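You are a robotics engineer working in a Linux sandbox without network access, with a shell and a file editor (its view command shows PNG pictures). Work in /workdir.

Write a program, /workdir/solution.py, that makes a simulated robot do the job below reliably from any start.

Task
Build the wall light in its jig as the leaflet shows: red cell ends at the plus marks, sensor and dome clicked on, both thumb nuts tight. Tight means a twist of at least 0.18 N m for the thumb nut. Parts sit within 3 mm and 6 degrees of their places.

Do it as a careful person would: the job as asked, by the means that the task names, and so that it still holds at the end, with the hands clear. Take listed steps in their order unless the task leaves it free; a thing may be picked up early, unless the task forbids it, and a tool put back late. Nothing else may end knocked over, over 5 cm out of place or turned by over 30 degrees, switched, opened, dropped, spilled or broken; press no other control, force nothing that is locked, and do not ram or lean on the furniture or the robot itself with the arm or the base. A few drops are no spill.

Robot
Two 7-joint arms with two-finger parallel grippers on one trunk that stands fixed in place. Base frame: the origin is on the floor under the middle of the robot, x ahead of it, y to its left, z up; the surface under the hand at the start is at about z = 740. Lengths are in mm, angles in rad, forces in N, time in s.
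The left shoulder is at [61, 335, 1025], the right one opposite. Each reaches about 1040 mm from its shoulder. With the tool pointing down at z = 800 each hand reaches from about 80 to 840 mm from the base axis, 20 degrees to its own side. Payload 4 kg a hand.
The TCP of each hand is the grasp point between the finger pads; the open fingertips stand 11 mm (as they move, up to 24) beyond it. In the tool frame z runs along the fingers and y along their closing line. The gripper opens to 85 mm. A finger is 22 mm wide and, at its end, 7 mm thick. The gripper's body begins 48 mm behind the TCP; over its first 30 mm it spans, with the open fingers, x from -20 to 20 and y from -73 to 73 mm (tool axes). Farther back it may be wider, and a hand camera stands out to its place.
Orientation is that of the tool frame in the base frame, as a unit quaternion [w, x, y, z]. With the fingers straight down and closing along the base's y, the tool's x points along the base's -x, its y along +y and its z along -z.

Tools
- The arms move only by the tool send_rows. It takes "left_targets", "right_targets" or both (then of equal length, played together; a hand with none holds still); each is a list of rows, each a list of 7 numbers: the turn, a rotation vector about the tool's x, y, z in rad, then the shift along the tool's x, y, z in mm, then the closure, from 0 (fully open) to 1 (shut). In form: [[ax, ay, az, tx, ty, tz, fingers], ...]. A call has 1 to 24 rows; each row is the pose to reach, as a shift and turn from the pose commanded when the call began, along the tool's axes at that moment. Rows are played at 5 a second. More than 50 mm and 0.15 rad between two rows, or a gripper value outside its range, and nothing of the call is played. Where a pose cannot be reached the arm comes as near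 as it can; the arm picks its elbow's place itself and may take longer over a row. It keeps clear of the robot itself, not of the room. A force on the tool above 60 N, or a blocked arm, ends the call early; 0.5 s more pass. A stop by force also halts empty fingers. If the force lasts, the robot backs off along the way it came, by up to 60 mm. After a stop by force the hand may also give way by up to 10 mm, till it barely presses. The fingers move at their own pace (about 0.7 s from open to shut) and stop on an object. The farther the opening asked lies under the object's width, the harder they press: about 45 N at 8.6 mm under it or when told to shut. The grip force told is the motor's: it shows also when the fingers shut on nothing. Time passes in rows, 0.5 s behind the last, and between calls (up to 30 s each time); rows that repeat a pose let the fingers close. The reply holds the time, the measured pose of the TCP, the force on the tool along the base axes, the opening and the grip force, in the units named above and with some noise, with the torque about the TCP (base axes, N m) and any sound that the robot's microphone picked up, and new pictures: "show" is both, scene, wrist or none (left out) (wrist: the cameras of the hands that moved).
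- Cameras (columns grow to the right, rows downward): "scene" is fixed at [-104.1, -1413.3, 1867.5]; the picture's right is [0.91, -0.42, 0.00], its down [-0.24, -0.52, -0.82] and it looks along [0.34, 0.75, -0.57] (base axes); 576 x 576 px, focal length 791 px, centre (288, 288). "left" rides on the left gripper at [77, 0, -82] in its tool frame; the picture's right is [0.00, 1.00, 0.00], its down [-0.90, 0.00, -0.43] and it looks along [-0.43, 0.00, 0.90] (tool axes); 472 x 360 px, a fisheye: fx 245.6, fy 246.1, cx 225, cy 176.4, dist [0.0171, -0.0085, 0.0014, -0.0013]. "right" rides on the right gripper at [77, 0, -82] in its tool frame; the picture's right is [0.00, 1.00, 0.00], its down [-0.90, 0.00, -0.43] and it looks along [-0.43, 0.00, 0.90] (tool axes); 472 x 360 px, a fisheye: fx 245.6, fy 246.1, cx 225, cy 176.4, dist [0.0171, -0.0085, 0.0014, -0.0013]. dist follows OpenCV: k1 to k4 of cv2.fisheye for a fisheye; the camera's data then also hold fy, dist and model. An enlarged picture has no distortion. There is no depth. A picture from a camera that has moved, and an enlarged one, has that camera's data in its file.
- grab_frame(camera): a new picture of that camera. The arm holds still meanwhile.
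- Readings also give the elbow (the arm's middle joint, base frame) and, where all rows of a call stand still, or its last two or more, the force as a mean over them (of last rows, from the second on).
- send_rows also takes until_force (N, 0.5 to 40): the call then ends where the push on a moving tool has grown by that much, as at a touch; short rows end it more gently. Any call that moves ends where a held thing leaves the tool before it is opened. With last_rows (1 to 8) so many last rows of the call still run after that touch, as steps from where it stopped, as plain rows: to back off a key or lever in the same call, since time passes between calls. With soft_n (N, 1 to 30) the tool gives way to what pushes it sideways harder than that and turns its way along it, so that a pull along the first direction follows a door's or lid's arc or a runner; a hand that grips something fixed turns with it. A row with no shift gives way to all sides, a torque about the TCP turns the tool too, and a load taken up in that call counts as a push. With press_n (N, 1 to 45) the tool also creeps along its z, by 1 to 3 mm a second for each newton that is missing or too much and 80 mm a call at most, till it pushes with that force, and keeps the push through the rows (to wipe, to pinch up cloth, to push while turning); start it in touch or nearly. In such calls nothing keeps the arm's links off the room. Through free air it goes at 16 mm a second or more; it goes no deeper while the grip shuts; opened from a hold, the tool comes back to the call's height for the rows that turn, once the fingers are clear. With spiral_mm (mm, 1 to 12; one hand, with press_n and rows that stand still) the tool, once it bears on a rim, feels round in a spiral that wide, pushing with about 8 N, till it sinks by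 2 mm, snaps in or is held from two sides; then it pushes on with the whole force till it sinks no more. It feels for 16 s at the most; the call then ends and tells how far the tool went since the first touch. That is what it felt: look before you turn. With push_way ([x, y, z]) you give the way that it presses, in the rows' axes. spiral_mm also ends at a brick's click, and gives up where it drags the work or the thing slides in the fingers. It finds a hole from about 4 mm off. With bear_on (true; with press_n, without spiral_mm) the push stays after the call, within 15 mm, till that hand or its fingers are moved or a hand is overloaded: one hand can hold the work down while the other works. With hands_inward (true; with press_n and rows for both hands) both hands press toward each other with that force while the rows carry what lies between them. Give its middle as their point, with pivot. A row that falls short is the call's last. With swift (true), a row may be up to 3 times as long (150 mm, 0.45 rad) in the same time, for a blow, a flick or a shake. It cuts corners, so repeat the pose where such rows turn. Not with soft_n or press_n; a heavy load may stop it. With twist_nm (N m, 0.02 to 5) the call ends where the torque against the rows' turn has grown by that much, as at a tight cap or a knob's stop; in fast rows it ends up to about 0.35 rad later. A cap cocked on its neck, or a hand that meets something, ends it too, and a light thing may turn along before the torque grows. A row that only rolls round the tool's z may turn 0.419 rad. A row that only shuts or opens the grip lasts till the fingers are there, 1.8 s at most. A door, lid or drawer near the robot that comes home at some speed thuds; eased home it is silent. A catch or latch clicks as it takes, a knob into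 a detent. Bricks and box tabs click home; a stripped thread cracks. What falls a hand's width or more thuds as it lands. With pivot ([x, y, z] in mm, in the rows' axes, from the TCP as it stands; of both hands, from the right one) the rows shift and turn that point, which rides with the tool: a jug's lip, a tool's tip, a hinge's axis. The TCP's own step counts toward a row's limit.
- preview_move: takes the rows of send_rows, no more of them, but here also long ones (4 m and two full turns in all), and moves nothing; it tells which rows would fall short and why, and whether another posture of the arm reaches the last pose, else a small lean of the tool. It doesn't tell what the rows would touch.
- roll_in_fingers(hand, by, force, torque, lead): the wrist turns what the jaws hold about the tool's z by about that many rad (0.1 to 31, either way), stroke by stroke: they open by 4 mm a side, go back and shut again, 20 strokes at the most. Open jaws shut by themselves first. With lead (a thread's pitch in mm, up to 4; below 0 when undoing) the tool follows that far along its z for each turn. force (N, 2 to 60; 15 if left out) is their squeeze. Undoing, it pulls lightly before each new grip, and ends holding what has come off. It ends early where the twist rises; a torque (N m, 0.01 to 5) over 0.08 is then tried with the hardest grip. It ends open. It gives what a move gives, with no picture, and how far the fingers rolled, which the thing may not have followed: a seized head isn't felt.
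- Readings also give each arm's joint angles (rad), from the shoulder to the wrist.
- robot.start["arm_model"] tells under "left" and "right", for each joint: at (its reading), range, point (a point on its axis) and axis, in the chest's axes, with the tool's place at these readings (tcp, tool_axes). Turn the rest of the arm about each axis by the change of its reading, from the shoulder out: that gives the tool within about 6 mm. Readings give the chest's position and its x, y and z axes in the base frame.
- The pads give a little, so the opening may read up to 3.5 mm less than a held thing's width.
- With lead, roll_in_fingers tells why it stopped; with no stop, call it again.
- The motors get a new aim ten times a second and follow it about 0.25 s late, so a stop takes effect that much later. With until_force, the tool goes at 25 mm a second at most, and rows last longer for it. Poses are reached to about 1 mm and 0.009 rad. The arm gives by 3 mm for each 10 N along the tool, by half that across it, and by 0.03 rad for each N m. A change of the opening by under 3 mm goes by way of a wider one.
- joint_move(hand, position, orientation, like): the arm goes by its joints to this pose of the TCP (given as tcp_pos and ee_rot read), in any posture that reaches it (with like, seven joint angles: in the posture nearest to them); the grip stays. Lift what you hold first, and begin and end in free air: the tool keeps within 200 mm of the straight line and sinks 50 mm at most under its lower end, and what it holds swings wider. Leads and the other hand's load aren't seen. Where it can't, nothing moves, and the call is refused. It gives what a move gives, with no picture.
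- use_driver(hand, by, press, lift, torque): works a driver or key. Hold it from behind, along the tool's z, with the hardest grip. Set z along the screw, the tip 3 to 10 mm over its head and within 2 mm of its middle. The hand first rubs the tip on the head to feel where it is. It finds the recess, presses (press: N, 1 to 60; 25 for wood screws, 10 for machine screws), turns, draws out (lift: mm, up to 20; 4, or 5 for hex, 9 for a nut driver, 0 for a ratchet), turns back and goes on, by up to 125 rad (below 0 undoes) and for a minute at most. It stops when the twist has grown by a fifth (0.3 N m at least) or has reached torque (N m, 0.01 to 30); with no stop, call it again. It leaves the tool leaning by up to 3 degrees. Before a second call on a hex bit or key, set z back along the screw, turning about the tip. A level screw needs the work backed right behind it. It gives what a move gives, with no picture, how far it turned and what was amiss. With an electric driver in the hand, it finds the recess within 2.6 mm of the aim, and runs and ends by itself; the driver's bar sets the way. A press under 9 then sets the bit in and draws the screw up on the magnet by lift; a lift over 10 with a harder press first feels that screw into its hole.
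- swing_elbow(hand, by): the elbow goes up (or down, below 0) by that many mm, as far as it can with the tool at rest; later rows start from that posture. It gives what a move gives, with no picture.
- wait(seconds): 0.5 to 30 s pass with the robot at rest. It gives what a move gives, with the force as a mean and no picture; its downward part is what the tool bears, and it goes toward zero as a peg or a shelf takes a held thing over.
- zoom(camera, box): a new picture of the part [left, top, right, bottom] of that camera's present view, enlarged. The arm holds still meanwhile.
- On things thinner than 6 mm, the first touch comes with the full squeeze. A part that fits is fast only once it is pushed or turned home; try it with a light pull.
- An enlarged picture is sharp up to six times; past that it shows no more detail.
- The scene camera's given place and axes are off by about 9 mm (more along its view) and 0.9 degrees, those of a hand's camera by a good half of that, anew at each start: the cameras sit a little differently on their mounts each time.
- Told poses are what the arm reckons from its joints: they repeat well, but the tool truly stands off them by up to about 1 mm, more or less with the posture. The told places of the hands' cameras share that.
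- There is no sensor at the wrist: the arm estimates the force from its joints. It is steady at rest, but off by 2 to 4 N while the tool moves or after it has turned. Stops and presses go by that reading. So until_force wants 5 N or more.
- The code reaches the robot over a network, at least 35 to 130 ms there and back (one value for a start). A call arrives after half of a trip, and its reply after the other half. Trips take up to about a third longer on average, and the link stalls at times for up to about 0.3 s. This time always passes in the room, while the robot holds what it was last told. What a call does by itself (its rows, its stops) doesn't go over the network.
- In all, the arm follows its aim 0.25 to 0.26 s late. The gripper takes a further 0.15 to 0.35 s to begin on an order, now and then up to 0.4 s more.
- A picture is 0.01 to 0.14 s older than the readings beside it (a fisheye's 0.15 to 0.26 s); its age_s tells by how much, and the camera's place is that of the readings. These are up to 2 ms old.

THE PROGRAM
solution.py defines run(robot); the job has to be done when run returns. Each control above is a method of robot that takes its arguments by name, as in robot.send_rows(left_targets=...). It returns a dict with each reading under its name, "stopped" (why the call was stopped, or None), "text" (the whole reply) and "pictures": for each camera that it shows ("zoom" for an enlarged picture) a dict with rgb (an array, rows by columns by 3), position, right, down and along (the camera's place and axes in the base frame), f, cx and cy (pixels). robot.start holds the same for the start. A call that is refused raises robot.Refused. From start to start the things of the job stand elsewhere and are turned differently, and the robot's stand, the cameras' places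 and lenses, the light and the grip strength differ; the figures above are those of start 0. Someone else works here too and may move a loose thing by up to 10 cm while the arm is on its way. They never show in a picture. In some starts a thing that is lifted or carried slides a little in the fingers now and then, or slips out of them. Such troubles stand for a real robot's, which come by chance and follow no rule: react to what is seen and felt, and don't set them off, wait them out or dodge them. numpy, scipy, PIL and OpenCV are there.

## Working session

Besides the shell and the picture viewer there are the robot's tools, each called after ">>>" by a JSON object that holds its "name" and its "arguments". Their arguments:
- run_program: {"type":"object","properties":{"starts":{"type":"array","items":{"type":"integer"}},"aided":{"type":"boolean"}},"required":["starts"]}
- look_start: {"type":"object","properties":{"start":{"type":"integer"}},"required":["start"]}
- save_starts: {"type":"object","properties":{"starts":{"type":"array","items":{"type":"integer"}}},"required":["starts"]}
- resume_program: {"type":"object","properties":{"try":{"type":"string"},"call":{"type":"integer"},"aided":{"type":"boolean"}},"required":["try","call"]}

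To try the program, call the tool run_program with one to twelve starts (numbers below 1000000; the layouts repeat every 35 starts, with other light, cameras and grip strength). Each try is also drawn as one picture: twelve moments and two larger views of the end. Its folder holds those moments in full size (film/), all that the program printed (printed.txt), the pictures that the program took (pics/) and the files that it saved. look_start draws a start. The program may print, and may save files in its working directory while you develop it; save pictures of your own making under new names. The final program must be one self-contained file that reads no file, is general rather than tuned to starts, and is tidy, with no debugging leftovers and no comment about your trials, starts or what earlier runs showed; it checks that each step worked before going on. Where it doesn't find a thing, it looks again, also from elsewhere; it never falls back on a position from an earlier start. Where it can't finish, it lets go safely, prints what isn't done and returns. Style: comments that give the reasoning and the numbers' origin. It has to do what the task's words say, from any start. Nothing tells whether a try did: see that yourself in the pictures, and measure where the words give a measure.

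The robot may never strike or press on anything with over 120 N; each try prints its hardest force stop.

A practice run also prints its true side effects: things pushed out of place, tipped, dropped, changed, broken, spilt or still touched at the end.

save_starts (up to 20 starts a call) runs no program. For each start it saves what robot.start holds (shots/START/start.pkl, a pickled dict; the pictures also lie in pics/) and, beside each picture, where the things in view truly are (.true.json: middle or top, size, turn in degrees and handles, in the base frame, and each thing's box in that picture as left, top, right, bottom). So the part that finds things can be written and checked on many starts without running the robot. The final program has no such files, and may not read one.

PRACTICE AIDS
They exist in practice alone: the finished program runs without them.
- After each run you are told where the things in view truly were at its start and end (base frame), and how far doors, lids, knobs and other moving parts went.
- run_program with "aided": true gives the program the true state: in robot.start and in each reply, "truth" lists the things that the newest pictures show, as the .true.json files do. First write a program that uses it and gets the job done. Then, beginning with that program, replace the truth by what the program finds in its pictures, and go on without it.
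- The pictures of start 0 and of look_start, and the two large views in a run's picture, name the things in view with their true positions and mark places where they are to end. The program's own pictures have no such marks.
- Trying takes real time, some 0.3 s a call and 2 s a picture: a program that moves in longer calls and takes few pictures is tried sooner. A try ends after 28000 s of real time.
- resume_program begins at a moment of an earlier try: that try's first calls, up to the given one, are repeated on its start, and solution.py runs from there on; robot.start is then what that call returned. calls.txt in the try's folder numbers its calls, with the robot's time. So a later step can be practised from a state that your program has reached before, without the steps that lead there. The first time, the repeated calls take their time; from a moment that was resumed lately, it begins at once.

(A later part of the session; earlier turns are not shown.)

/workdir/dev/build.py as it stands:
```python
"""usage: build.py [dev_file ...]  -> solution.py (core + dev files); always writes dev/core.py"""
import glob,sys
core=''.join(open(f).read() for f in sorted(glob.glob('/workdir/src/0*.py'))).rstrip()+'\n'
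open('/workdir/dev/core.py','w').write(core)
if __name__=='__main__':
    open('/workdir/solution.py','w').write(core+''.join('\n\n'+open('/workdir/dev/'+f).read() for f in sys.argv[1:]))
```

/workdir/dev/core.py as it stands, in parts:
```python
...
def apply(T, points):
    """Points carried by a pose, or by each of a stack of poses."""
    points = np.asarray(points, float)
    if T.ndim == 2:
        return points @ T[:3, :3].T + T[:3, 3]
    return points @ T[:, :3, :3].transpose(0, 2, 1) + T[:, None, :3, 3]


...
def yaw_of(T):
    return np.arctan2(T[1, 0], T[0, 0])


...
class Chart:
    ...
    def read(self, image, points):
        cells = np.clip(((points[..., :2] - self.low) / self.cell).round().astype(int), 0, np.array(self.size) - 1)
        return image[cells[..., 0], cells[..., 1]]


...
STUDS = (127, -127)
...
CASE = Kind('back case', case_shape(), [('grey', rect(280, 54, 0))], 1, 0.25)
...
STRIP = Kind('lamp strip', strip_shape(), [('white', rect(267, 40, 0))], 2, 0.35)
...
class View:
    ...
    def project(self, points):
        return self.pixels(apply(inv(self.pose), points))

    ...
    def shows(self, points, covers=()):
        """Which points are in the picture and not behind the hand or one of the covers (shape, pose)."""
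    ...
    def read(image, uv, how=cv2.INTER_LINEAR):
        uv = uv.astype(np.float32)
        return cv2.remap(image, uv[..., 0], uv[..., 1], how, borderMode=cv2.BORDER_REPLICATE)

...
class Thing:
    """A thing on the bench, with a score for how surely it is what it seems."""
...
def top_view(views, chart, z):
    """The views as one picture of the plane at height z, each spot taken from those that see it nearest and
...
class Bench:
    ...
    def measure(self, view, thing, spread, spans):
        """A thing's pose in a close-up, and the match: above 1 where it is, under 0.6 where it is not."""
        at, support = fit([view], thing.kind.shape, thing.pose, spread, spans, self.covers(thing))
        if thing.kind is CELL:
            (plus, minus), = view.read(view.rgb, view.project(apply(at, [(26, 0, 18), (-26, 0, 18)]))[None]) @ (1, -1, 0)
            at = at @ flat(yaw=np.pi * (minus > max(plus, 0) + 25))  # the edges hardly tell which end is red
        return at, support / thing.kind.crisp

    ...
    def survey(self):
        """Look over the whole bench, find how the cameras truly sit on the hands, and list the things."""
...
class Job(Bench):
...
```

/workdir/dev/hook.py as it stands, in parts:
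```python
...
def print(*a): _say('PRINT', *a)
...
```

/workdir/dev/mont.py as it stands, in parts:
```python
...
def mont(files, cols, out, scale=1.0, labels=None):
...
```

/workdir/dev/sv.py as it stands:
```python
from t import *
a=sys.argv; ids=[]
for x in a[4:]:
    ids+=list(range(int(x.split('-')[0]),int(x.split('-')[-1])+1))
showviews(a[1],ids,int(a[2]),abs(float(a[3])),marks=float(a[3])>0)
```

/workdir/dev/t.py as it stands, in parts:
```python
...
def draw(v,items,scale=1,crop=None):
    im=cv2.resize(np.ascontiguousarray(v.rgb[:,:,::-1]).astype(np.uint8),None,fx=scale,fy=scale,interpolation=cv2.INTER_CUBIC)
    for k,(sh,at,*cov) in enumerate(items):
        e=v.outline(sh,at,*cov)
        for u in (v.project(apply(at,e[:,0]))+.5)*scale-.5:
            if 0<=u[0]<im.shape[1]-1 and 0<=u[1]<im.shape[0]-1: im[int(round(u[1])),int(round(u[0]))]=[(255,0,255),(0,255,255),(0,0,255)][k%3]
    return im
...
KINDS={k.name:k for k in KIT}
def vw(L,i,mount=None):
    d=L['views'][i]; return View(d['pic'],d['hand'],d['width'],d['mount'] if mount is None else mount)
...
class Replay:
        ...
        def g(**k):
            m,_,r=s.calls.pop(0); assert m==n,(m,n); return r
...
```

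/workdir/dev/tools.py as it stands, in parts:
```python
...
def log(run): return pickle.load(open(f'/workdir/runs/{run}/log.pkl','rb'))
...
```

```bash
cd /workdir; cat runs/019*/out.txt | sed 's/None None//'; tail -5 runs/019*/printed.txt
```

```text
stroke t 424.8 [ 0.   0.6 -0.7] yaw 1.301 F [1.6, -0.8, -3.3] Tz 0.37 w 25.6 17.1 
stroke t 436.8 [ 0.1  0.2 -1.1] yaw 1.301 F [2.4, 0.9, -2.6] Tz 0.02 w 24.8 17.1 
stroke t 449.3 [ 0.3  0.2 -1.1] yaw 1.298 F [1.4, -1.6, -1.4] Tz 0.23 w 25.6 17.2 
stroke t 460.8 [ 0.2  0.2 -2.3] yaw 1.296 F [-0.3, -1.2, -2.6] Tz 0.25 w 24.8 17.0 
stroke t 473.4 [-0.3 -0.1 -2.5] yaw 1.301 F [2.6, 0.4, -2.9] Tz 0.12 w 25.6 17.2 
stroke t 485.7 [ 0.3 -0.1 -3.2] yaw 1.302 F [1.2, -1.8, -2.4] Tz 0.1 w 25.2 17.0 
stroke t 498.2 [ 0.   0.1 -4. ] yaw 1.298 F [0.3, -2.0, -2.6] Tz 0.13 w 25.2 17.3 
stroke t 511.7 [-0.4  0.2 -4.7] yaw 1.302 F [0.9, -1.6, -2.1] Tz 0.02 w 25.6 17.4 
  TRUTH [([582.0, 218.0, 803.0], 154.0)]
free t 522.0 [ 0.2  0.1 -3.6] yaw -2.903 F [1.2, -1.4, -0.9] Tz 0.14 w 32.8 0.0 
free t 523.0 [ 0.2 -0.5 -4.2] yaw -2.8 F [0.7, -1.0, -1.4] Tz 0.02 w 32.8 0.1 
free t 523.9 [ 0.3  0.1 -4.3] yaw -2.701 F [0.4, -0.3, -1.5] Tz -0.03 w 32.8 0.0 
free t 524.9 [ 0.3 -0.3 -3.5] yaw -2.598 F [-0.2, -1.6, -0.3] Tz -0.01 w 32.8 0.0 
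held t 526.9 [ 0.2 -0.2 -3.5] yaw -2.498 F [-0.3, -0.4, -0.9] Tz 0.06 w 25.2 29.9 
held t 527.9 [ 0.2 -0.2 -3.5] yaw -2.399 F [-0.3, -0.9, -1.0] Tz 0.0 w 25.2 29.8 
held t 528.9 [ 0.2 -0.2 -3.5] yaw -2.3 F [-0.7, -1.1, -0.4] Tz 0.03 w 25.2 30.5 
held t 529.8 [ 0.1 -0.2 -3.5] yaw -2.198 F [0.7, -0.8, -1.0] Tz 0.07 w 25.2 29.7 
held t 530.8 [ 0.1 -0.2 -3.6] yaw -2.102 F [0.9, -0.3, 0.3] Tz -0.07 w 25.2 30.3 
held t 531.8 [ 0.1 -0.2 -3.6] yaw -1.999 F [1.4, -0.5, -0.8] Tz 0.08 w 25.2 29.8 
held t 532.7 [ 0.1 -0.1 -3.6] yaw -1.9 F [-0.6, -1.0, 0.1] Tz -0.01 w 25.2 30.1 
held t 533.6 [ 0.  -0.1 -3.6] yaw -1.8 F [0.3, -1.2, -0.4] Tz 0.01 w 25.2 29.9 
held t 534.6 [ 0.  -0.1 -3.6] yaw -1.699 F [0.2, -0.9, -0.5] Tz -0.04 w 25.2 29.8 
held t 535.5 [ 0.   0.  -3.6] yaw -1.598 F [0.8, 0.0, 0.1] Tz -0.02 w 25.2 29.8 
held t 536.5 [ 0.   0.  -3.6] yaw -1.503 F [0.9, -0.3, 1.1] Tz 0.05 w 25.2 29.7 
held t 537.4 [ 0.   0.  -3.7] yaw -1.403 F [1.4, -1.0, 1.3] Tz 0.07 w 25.2 29.5 
held t 538.4 [ 0.   0.1 -3.7] yaw -1.299 F [-0.2, -1.7, 0.3] Tz 0.0 w 25.2 30.4 
held t 539.3 [ 0.   0.1 -3.7] yaw -1.205 F [0.7, -0.6, 1.1] Tz -0.05 w 25.2 29.3 
held t 540.3 [ 0.   0.1 -3.7] yaw -1.103 F [0.7, -1.9, 0.5] Tz 0.16 w 25.2 29.4 
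held t 541.2 [ 0.1  0.1 -3.7] yaw -1.002 F [0.9, -1.2, 0.5] Tz -0.07 w 25.2 30.1 
held t 542.2 [ 0.1  0.1 -3.7] yaw -0.902 F [1.0, -0.7, 0.6] Tz 0.09 w 25.2 30.1 
held t 543.1 [ 0.1  0.2 -3.7] yaw -0.804 F [0.6, -0.9, -0.4] Tz 0.24 w 25.2 29.9 
held t 544.1 [ 0.1  0.2 -3.7] yaw -0.706 F [1.5, -0.6, 0.0] Tz 0.12 w 25.2 29.6 
held t 545.0 [ 0.1  0.5 -3.7] yaw -0.605 F [0.4, 0.5, 0.0] Tz 0.23 w 25.2 29.6 
held t 546.0 [ 0.   0.4 -3.7] yaw -0.504 F [-0.2, -1.0, 0.3] Tz 0.29 w 25.2 30.0 
held t 546.9 [ 0.1  0.4 -3.7] yaw -0.407 F [0.2, -2.1, 0.2] Tz 0.07 w 25.2 29.5 
held t 547.9 [ 0.1  0.4 -3.7] yaw -0.313 F [1.4, 0.4, -0.1] Tz 0.45 w 25.2 29.8 
held t 548.8 [ 0.1  0.  -3.7] yaw -0.211 F [1.8, -0.7, -0.5] Tz 0.2 w 25.2 29.8 
held t 549.8 [ 0.3  0.  -3.8] yaw -0.113 F [1.3, -0.5, -0.7] Tz 0.35 w 25.2 29.6 
held t 550.7 [ 0.3  0.1 -4. ] yaw -0.007 F [0.8, -0.8, 0.0] Tz 0.41 w 25.2 29.2 
held t 551.7 [ 0.4  0.1 -4. ] yaw 0.092 F [1.7, -1.0, -0.7] Tz 0.38 w 25.6 30.0 
held t 552.6 [ 0.4  0.5 -4. ] yaw 0.197 F [0.3, -0.6, -0.3] Tz 0.24 w 25.6 29.9 
held t 553.6 [-0.1 -0.1 -4. ] yaw 0.301 F [1.5, -1.9, -1.8] Tz 0.08 w 25.2 30.2 
held t 554.5 [-0.1  0.4 -4. ] yaw 0.387 F [0.9, -1.1, -1.7] Tz 0.28 w 24.8 29.4 
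held t 555.5 [ 0.3  0.4 -4. ] yaw 0.49 F [2.1, -0.9, -1.9] Tz 0.26 w 25.2 30.7 
held t 556.4 [-0.1  0.4 -4. ] yaw 0.59 F [2.5, -0.7, -0.7] Tz 0.5 w 25.6 29.3 
held t 557.4 [ 0.2  0.3 -4.1] yaw 0.694 F [1.2, -0.7, -2.3] Tz 0.32 w 25.6 30.0 
held t 558.3 [ 0.2  0.2 -4.1] yaw 0.792 F [1.5, -0.5, -2.1] Tz 0.26 w 25.2 29.8 
held t 559.3 [ 0.2  0.2 -4.1] yaw 0.897 F [1.0, -0.4, -3.1] Tz 0.23 w 24.8 29.9 
held t 560.2 [ 0.4 -0.1 -4.1] yaw 0.985 F [1.3, -0.9, -2.6] Tz 0.53 w 24.8 30.2 
held t 561.1 [ 0.1  0.1 -4.2] yaw 1.092 F [1.1, -0.2, -2.0] Tz 0.58 w 25.2 29.8 
held t 562.1 [ 0.2  0.  -4.2] yaw 1.192 F [1.3, -1.3, -0.9] Tz 0.44 w 25.6 30.2 
  TRUTH [([583.0, 217.0, 803.0], 6.0)]
free t 566.8 [-0.1  0.1 -4.2] yaw 1.246 F [2.9, -0.6, -2.2] Tz 0.23 w 38.4 0.1 
free t 567.7 [-0.2 -0.1 -4.3] yaw 1.296 F [2.3, -0.4, -2.6] Tz 0.19 w 38.4 0.0 
back t 570.0 [-0.6 -0.1 -4.4] yaw 1.208 F [1.6, 0.2, -2.2] Tz -0.11 w 25.6 30.0 
back t 570.9 [-0.5  0.  -4.4] yaw 1.103 F [1.2, -1.1, -1.5] Tz 0.16 w 25.6 29.3 
back t 571.9 [-0.6  0.  -4.4] yaw 1.003 F [0.6, -1.0, -2.2] Tz 0.09 w 25.2 29.5 
back t 572.8 [-0.7 -0.1 -4.4] yaw 0.91 F [0.4, -1.3, -2.0] Tz -0.12 w 24.8 30.2 
back t 573.8 [-0.6  0.1 -4.4] yaw 0.811 F [0.3, -1.3, -1.9] Tz -0.07 w 24.8 30.1 
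back t 574.7 [-0.6  0.2 -4.4] yaw 0.708 F [1.0, 0.6, -1.1] Tz -0.11 w 24.8 29.7 
back t 575.7 [-0.6  0.2 -4.4] yaw 0.602 F [1.1, -0.5, -0.5] Tz -0.01 w 24.8 29.7 
back t 576.6 [-0.6  0.1 -4.4] yaw 0.506 F [2.2, -0.2, -0.4] Tz -0.01 w 24.8 29.9 
back t 577.6 [-0.6  0.1 -4.4] yaw 0.405 F [1.7, -0.6, -0.3] Tz 0.04 w 24.8 29.4 
back t 578.5 [-0.7  0.1 -4.4] yaw 0.301 F [1.8, -0.3, -1.2] Tz -0.02 w 24.8 30.0 
back t 579.5 [-0.6  0.1 -4.4] yaw 0.2 F [1.5, 0.6, -1.8] Tz -0.09 w 24.8 29.8 
back t 580.4 [-0.6  0.1 -4.4] yaw 0.1 F [1.0, -1.4, -0.8] Tz 0.09 w 24.8 30.0 
  TRUTH [([582.0, 217.0, 803.0], 51.0)]
0.12 the twist at the wrist rose to the torque asked for
  TRUTH [([583.0, 217.0, 803.0], 47.0)]
0.2 the twist at the wrist rose to the torque asked for
  TRUTH [([582.0, 217.0, 803.0], 33.0)]
0.3 the twist at the wrist rose to the torque asked for
  TRUTH [([583.0, 217.0, 803.0], 23.0)]
0.35 the twist at the wrist rose to the torque asked for
  TRUTH [([583.0, 217.0, 803.0], 14.0)]
```

```bash
cd /workdir/dev; cat t8.py; cat > t11.py <<'E'
from t import *
L=log('017_start1')
for fi in (138,141):
    f=L['fits'][fi]; v=vw(L,f['view']); g=[p for n,p in f['others'] if n=='lamp strip'][0]
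    j=Job.__new__(Job); j.fixed=[Thing(KINDS[n],p) for n,p in f['others'] if n!='lamp strip']; j.loose=[]
    at,m=j.measure(v,Thing(STRIP,g),(2,2,1,.002,.002,.01),(3,3,1,0,0,0)); print(at[:3,3],yaw_of(at),m,g[:3,3],f['at'][:3,3],[t['centre'] for t in L['calls'][L['views'][f['view']]['call']-1][2]['truth'] if 'strip' in t['name']])
ims=[]
for run in ('017_start1','017_start13','017_start9'):
    L=log(run)
    for f in L['fits']:
        if f['kind']=='back case' and f['match']>1.5:
            v=vw(L,f['view'])
            for x in STUDS:
                P=apply(f['at'],[(x,0,25),(x,0,61)]); uv=v.project(P)
                if v.shows(P).all() and norm(uv[0]-uv[1])>45:
                    im=draw(v,[(CASE.shape,f['at'])],2); c=uv.mean(0)*2
                    ims.append((f'{run[-3:]} {f["view"]} {x}',cv2.getRectSubPix(im,(300,300),tuple(map(float,c)))))
print(len(ims)); ims=ims[::len(ims)//12+1]
mont([i for _,i in ims],6,'/workdir/tmp/m.png',1,[n for n,_ in ims])
j=Job(Replay('017_start1')); j.survey()
print([ (x,j.chart.read(j.room_map,np.array([x,240.]))) for x in range(700,820,15)])
E
python t11.py
```

```text
from t import *
NAMES={'back case':CASE,'light hood':HOOD,'lamp strip':STRIP,'lithium cell':CELL,'driver board':BOARD,'reflector cup':CUP,'triple lens':LENS,'sensor block':SENSOR,'sensor dome':DOME}
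class Rb: pass
for s in range(35):
    r=Rb(); r.start=pickle.load(open(f'../shots/{s}/start.pkl','rb')); arms=[Arm(r,'left'),Arm(r,'right')]
    T=[Thing(NAMES[t['name']],flat(*t['centre'][:2],740+RESTS_AT.get(NAMES[t['name']],0),np.radians(t['yaw']))) for t in truth(s) if t['name'] in NAMES]
    st=[t for t in T if t.kind is STRIP]
    if not st: print(s,'no strip'); continue
    J=flat(*(st[0].pose[:2,3]-[183,100]),745,-np.pi/2); jx,jy=J[:2,3]
    room=lambda P: np.minimum(np.maximum(jx+260-P[:,0],abs(P[:,1]-jy)-215),np.minimum(jx+460-P[:,0],jy+630-P[:,1]))
    seats={CASE:[flat()],HOOD:[flat(z=10)],STRIP:[flat(z=24)],CELL:[flat(x,0,2.9) for x in BAYS],BOARD:[flat(104.75,0,2.9)],SENSOR:[flat(z=25.5)],LENS:[flat(x,0,33.5) for x in (65,-65)],CUP:[flat(x,0,25.5) for x in (96,)],DOME:[flat(z=47)]}
    rs=Relief([Thing(CASE,J)],J[:3,3],740,room); r0=Relief([Thing(JIG,J)],J[:3,3],740,room); out=[]; t0=time.time()
    for t in T:
        if t.kind is CUP and s%6: continue
        ar=Relief([o for o in T if o is not t],t.middle,740,room)
        ps=[plan_grip(arms,t,ar,J@S,r0 if t.kind is CASE else rs) for S in seats[t.kind]]; ps=[p for p in ps if p]
        if not ps: out.append(f'{t.kind.name} NONE'); continue
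        p=min(ps,key=lambda p:p.cost); g=inv(p.held); l=np.degrees(lean_and_yaw(g)[0])
        if p.cost>7.5 or abs(l[0])>1: out.append(f'{t.kind.name.split()[-1]} {p.arm.side[0]} c{p.cost:.0f} r{l[0]:.0f} p{l[1]:.0f}')
    print(s,int(jx),int(jy),' | '.join(out))
print(time.time()-t0)
[532.906 140.19  770.333] 1.57208376958996 1.5071408512097657 [533.753 140.106 771.137] [531.276 143.383 745.763] [[533.0, 141.0, 774.0]]
[533.877 140.818 770.43 ] 1.5732998587539093 1.122525590625858 [533.753 140.106 771.137] [529.997 146.443 746.461] [[533.0, 141.0, 774.0]]
11
[(700, np.float64(66.0)), (715, np.float64(50.0)), (730, np.float64(36.0)), (745, np.float64(22.0)), (760, np.float64(6.0)), (775, np.float64(-12.0)), (790, np.float64(-26.0)), (805, np.float64(-40.0))]
```

View /workdir/tmp/m.png

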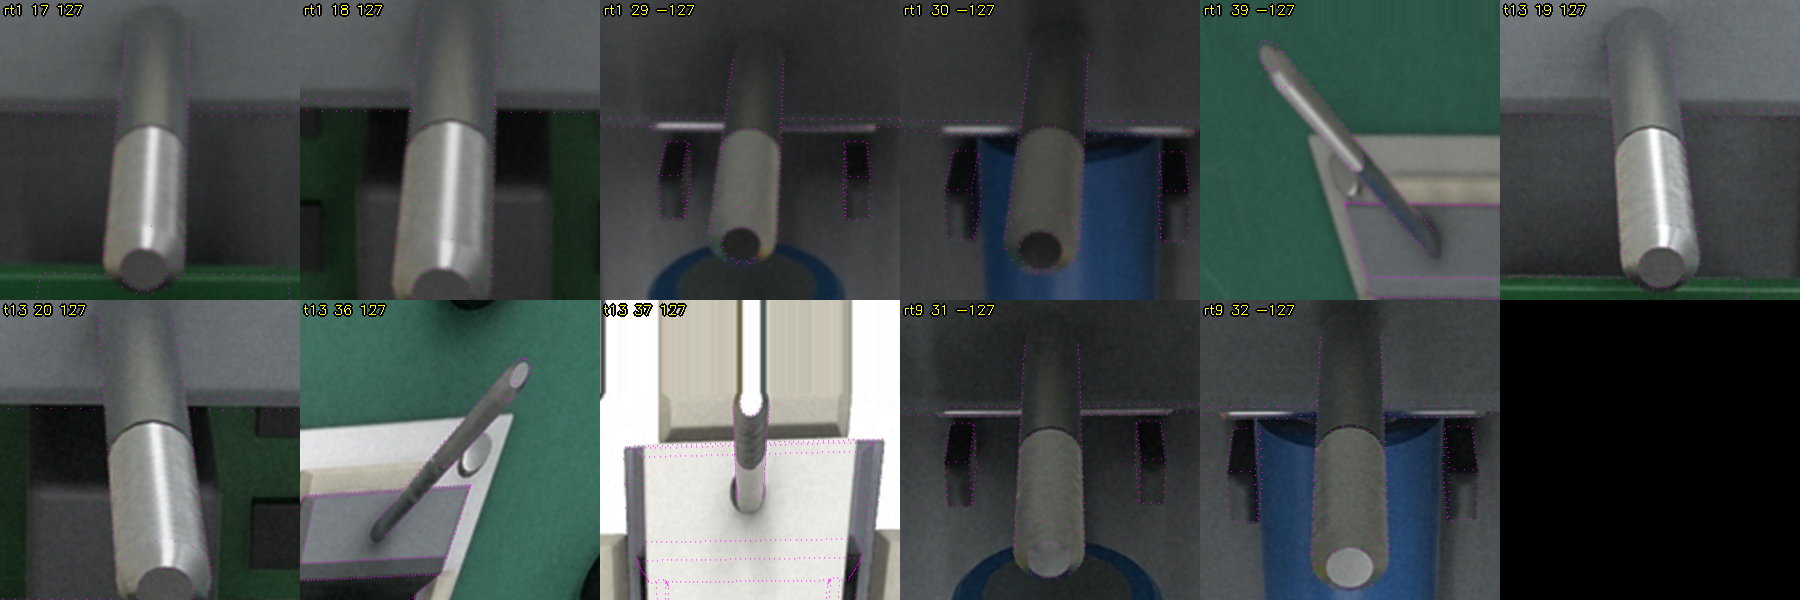

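```bash
cd /workdir/dev; cat > t12.py <<'E'
from t import *
ims=[]
mr=Job.map_room
def m(self,views):
    mr(self,views); top=top_view(views,self.chart,self.table)[...,::-1].clip(0,255).astype(np.uint8).copy(); top[(self.room_map<0)&(self.room_map>-5)]=(0,0,255); ims.append(top[::-1,::-1].copy())
Job.map_room=m
for s in (1,9,13,18):
    j=Job(Replay(f'017_start{s}')); j.survey()
mont(ims,2,'/workdir/tmp/m.png',1.3)
E
python t12.py
```

```text
(no output)
```

View /workdir/tmp/m.png

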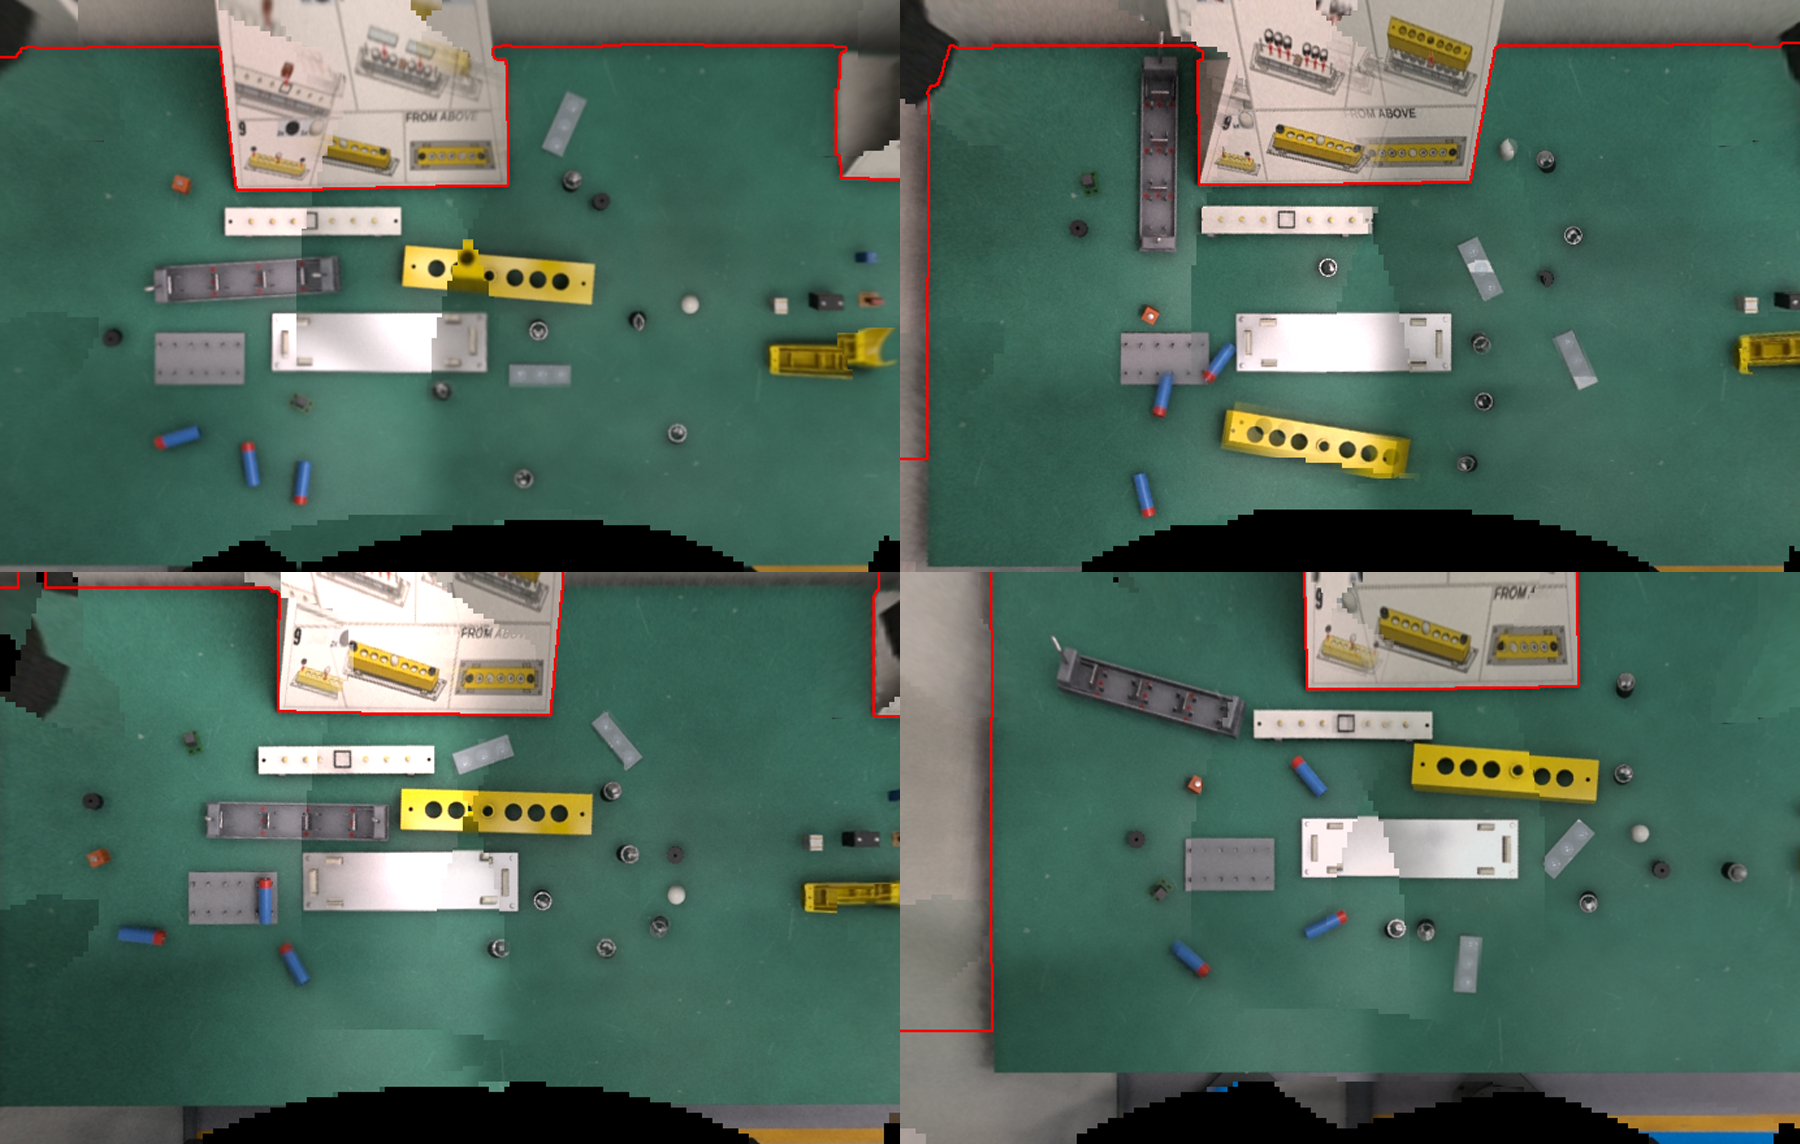

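```bash
cd /workdir/dev; python sv.py 017_start13 4 1 81 82 83 84 85 86 87 88; grep -E 'fit.*(dome|nut)' ../runs/017_start13/out.txt | head -12
```

```text
[223 376]   fit#114 v81 dome m=0.98 d=[-0.12 -0.79  0.07] [0 0 0] z=739.5
[226 381]   fit#115 v82 dome m=0.67 d=[-0.58 -0.04 -0.11] [0 0 0] z=739.4
[228 387]   fit#116 v83 dome m=0.83 d=[-0.04  0.02 -0.06] [0 0 0] z=818.7
[228 387]   fit#117 v83 dome m=0.83 d=[ 0.02  0.05 -0.12] [  8 -19   0] z=818.6
[233 393]   fit#120 v84 dome m=0.77 d=[0.85 0.94 0.26] [5 0 0] z=794.3
[236 401]   fit#121 v85 thumb nut m=0.93 d=[-0.33  0.71 -0.13] [0 0 0] z=739.8
[239 406]   fit#122 v86 thumb nut m=0.89 d=[-0.26 -0.05 -0.08] [0 0 0] z=739.7
[241 410]   fit#123 v87 thumb nut m=0.98 d=[ 0.04  0.05 -0.05] [ 0 -1  0] z=828.3
[241 410]   fit#124 v87 thumb nut m=0.99 d=[-0.01  0.02 -0.15] [-2 -3  0] z=828.2
[249 603]   fit#127 v88 thumb nut m=1.06 d=[ 0.35  0.19 -0.23] [0 3 0] z=794.4
[252 610]   fit#128 v89 thumb nut m=1.05 d=[ 0.14 -0.5   0.07] [0 0 0] z=740.0
[255 614]   fit#129 v90 thumb nut m=1.10 d=[ 0.11 -0.09  0.2 ] [0 1 0] z=740.2
```

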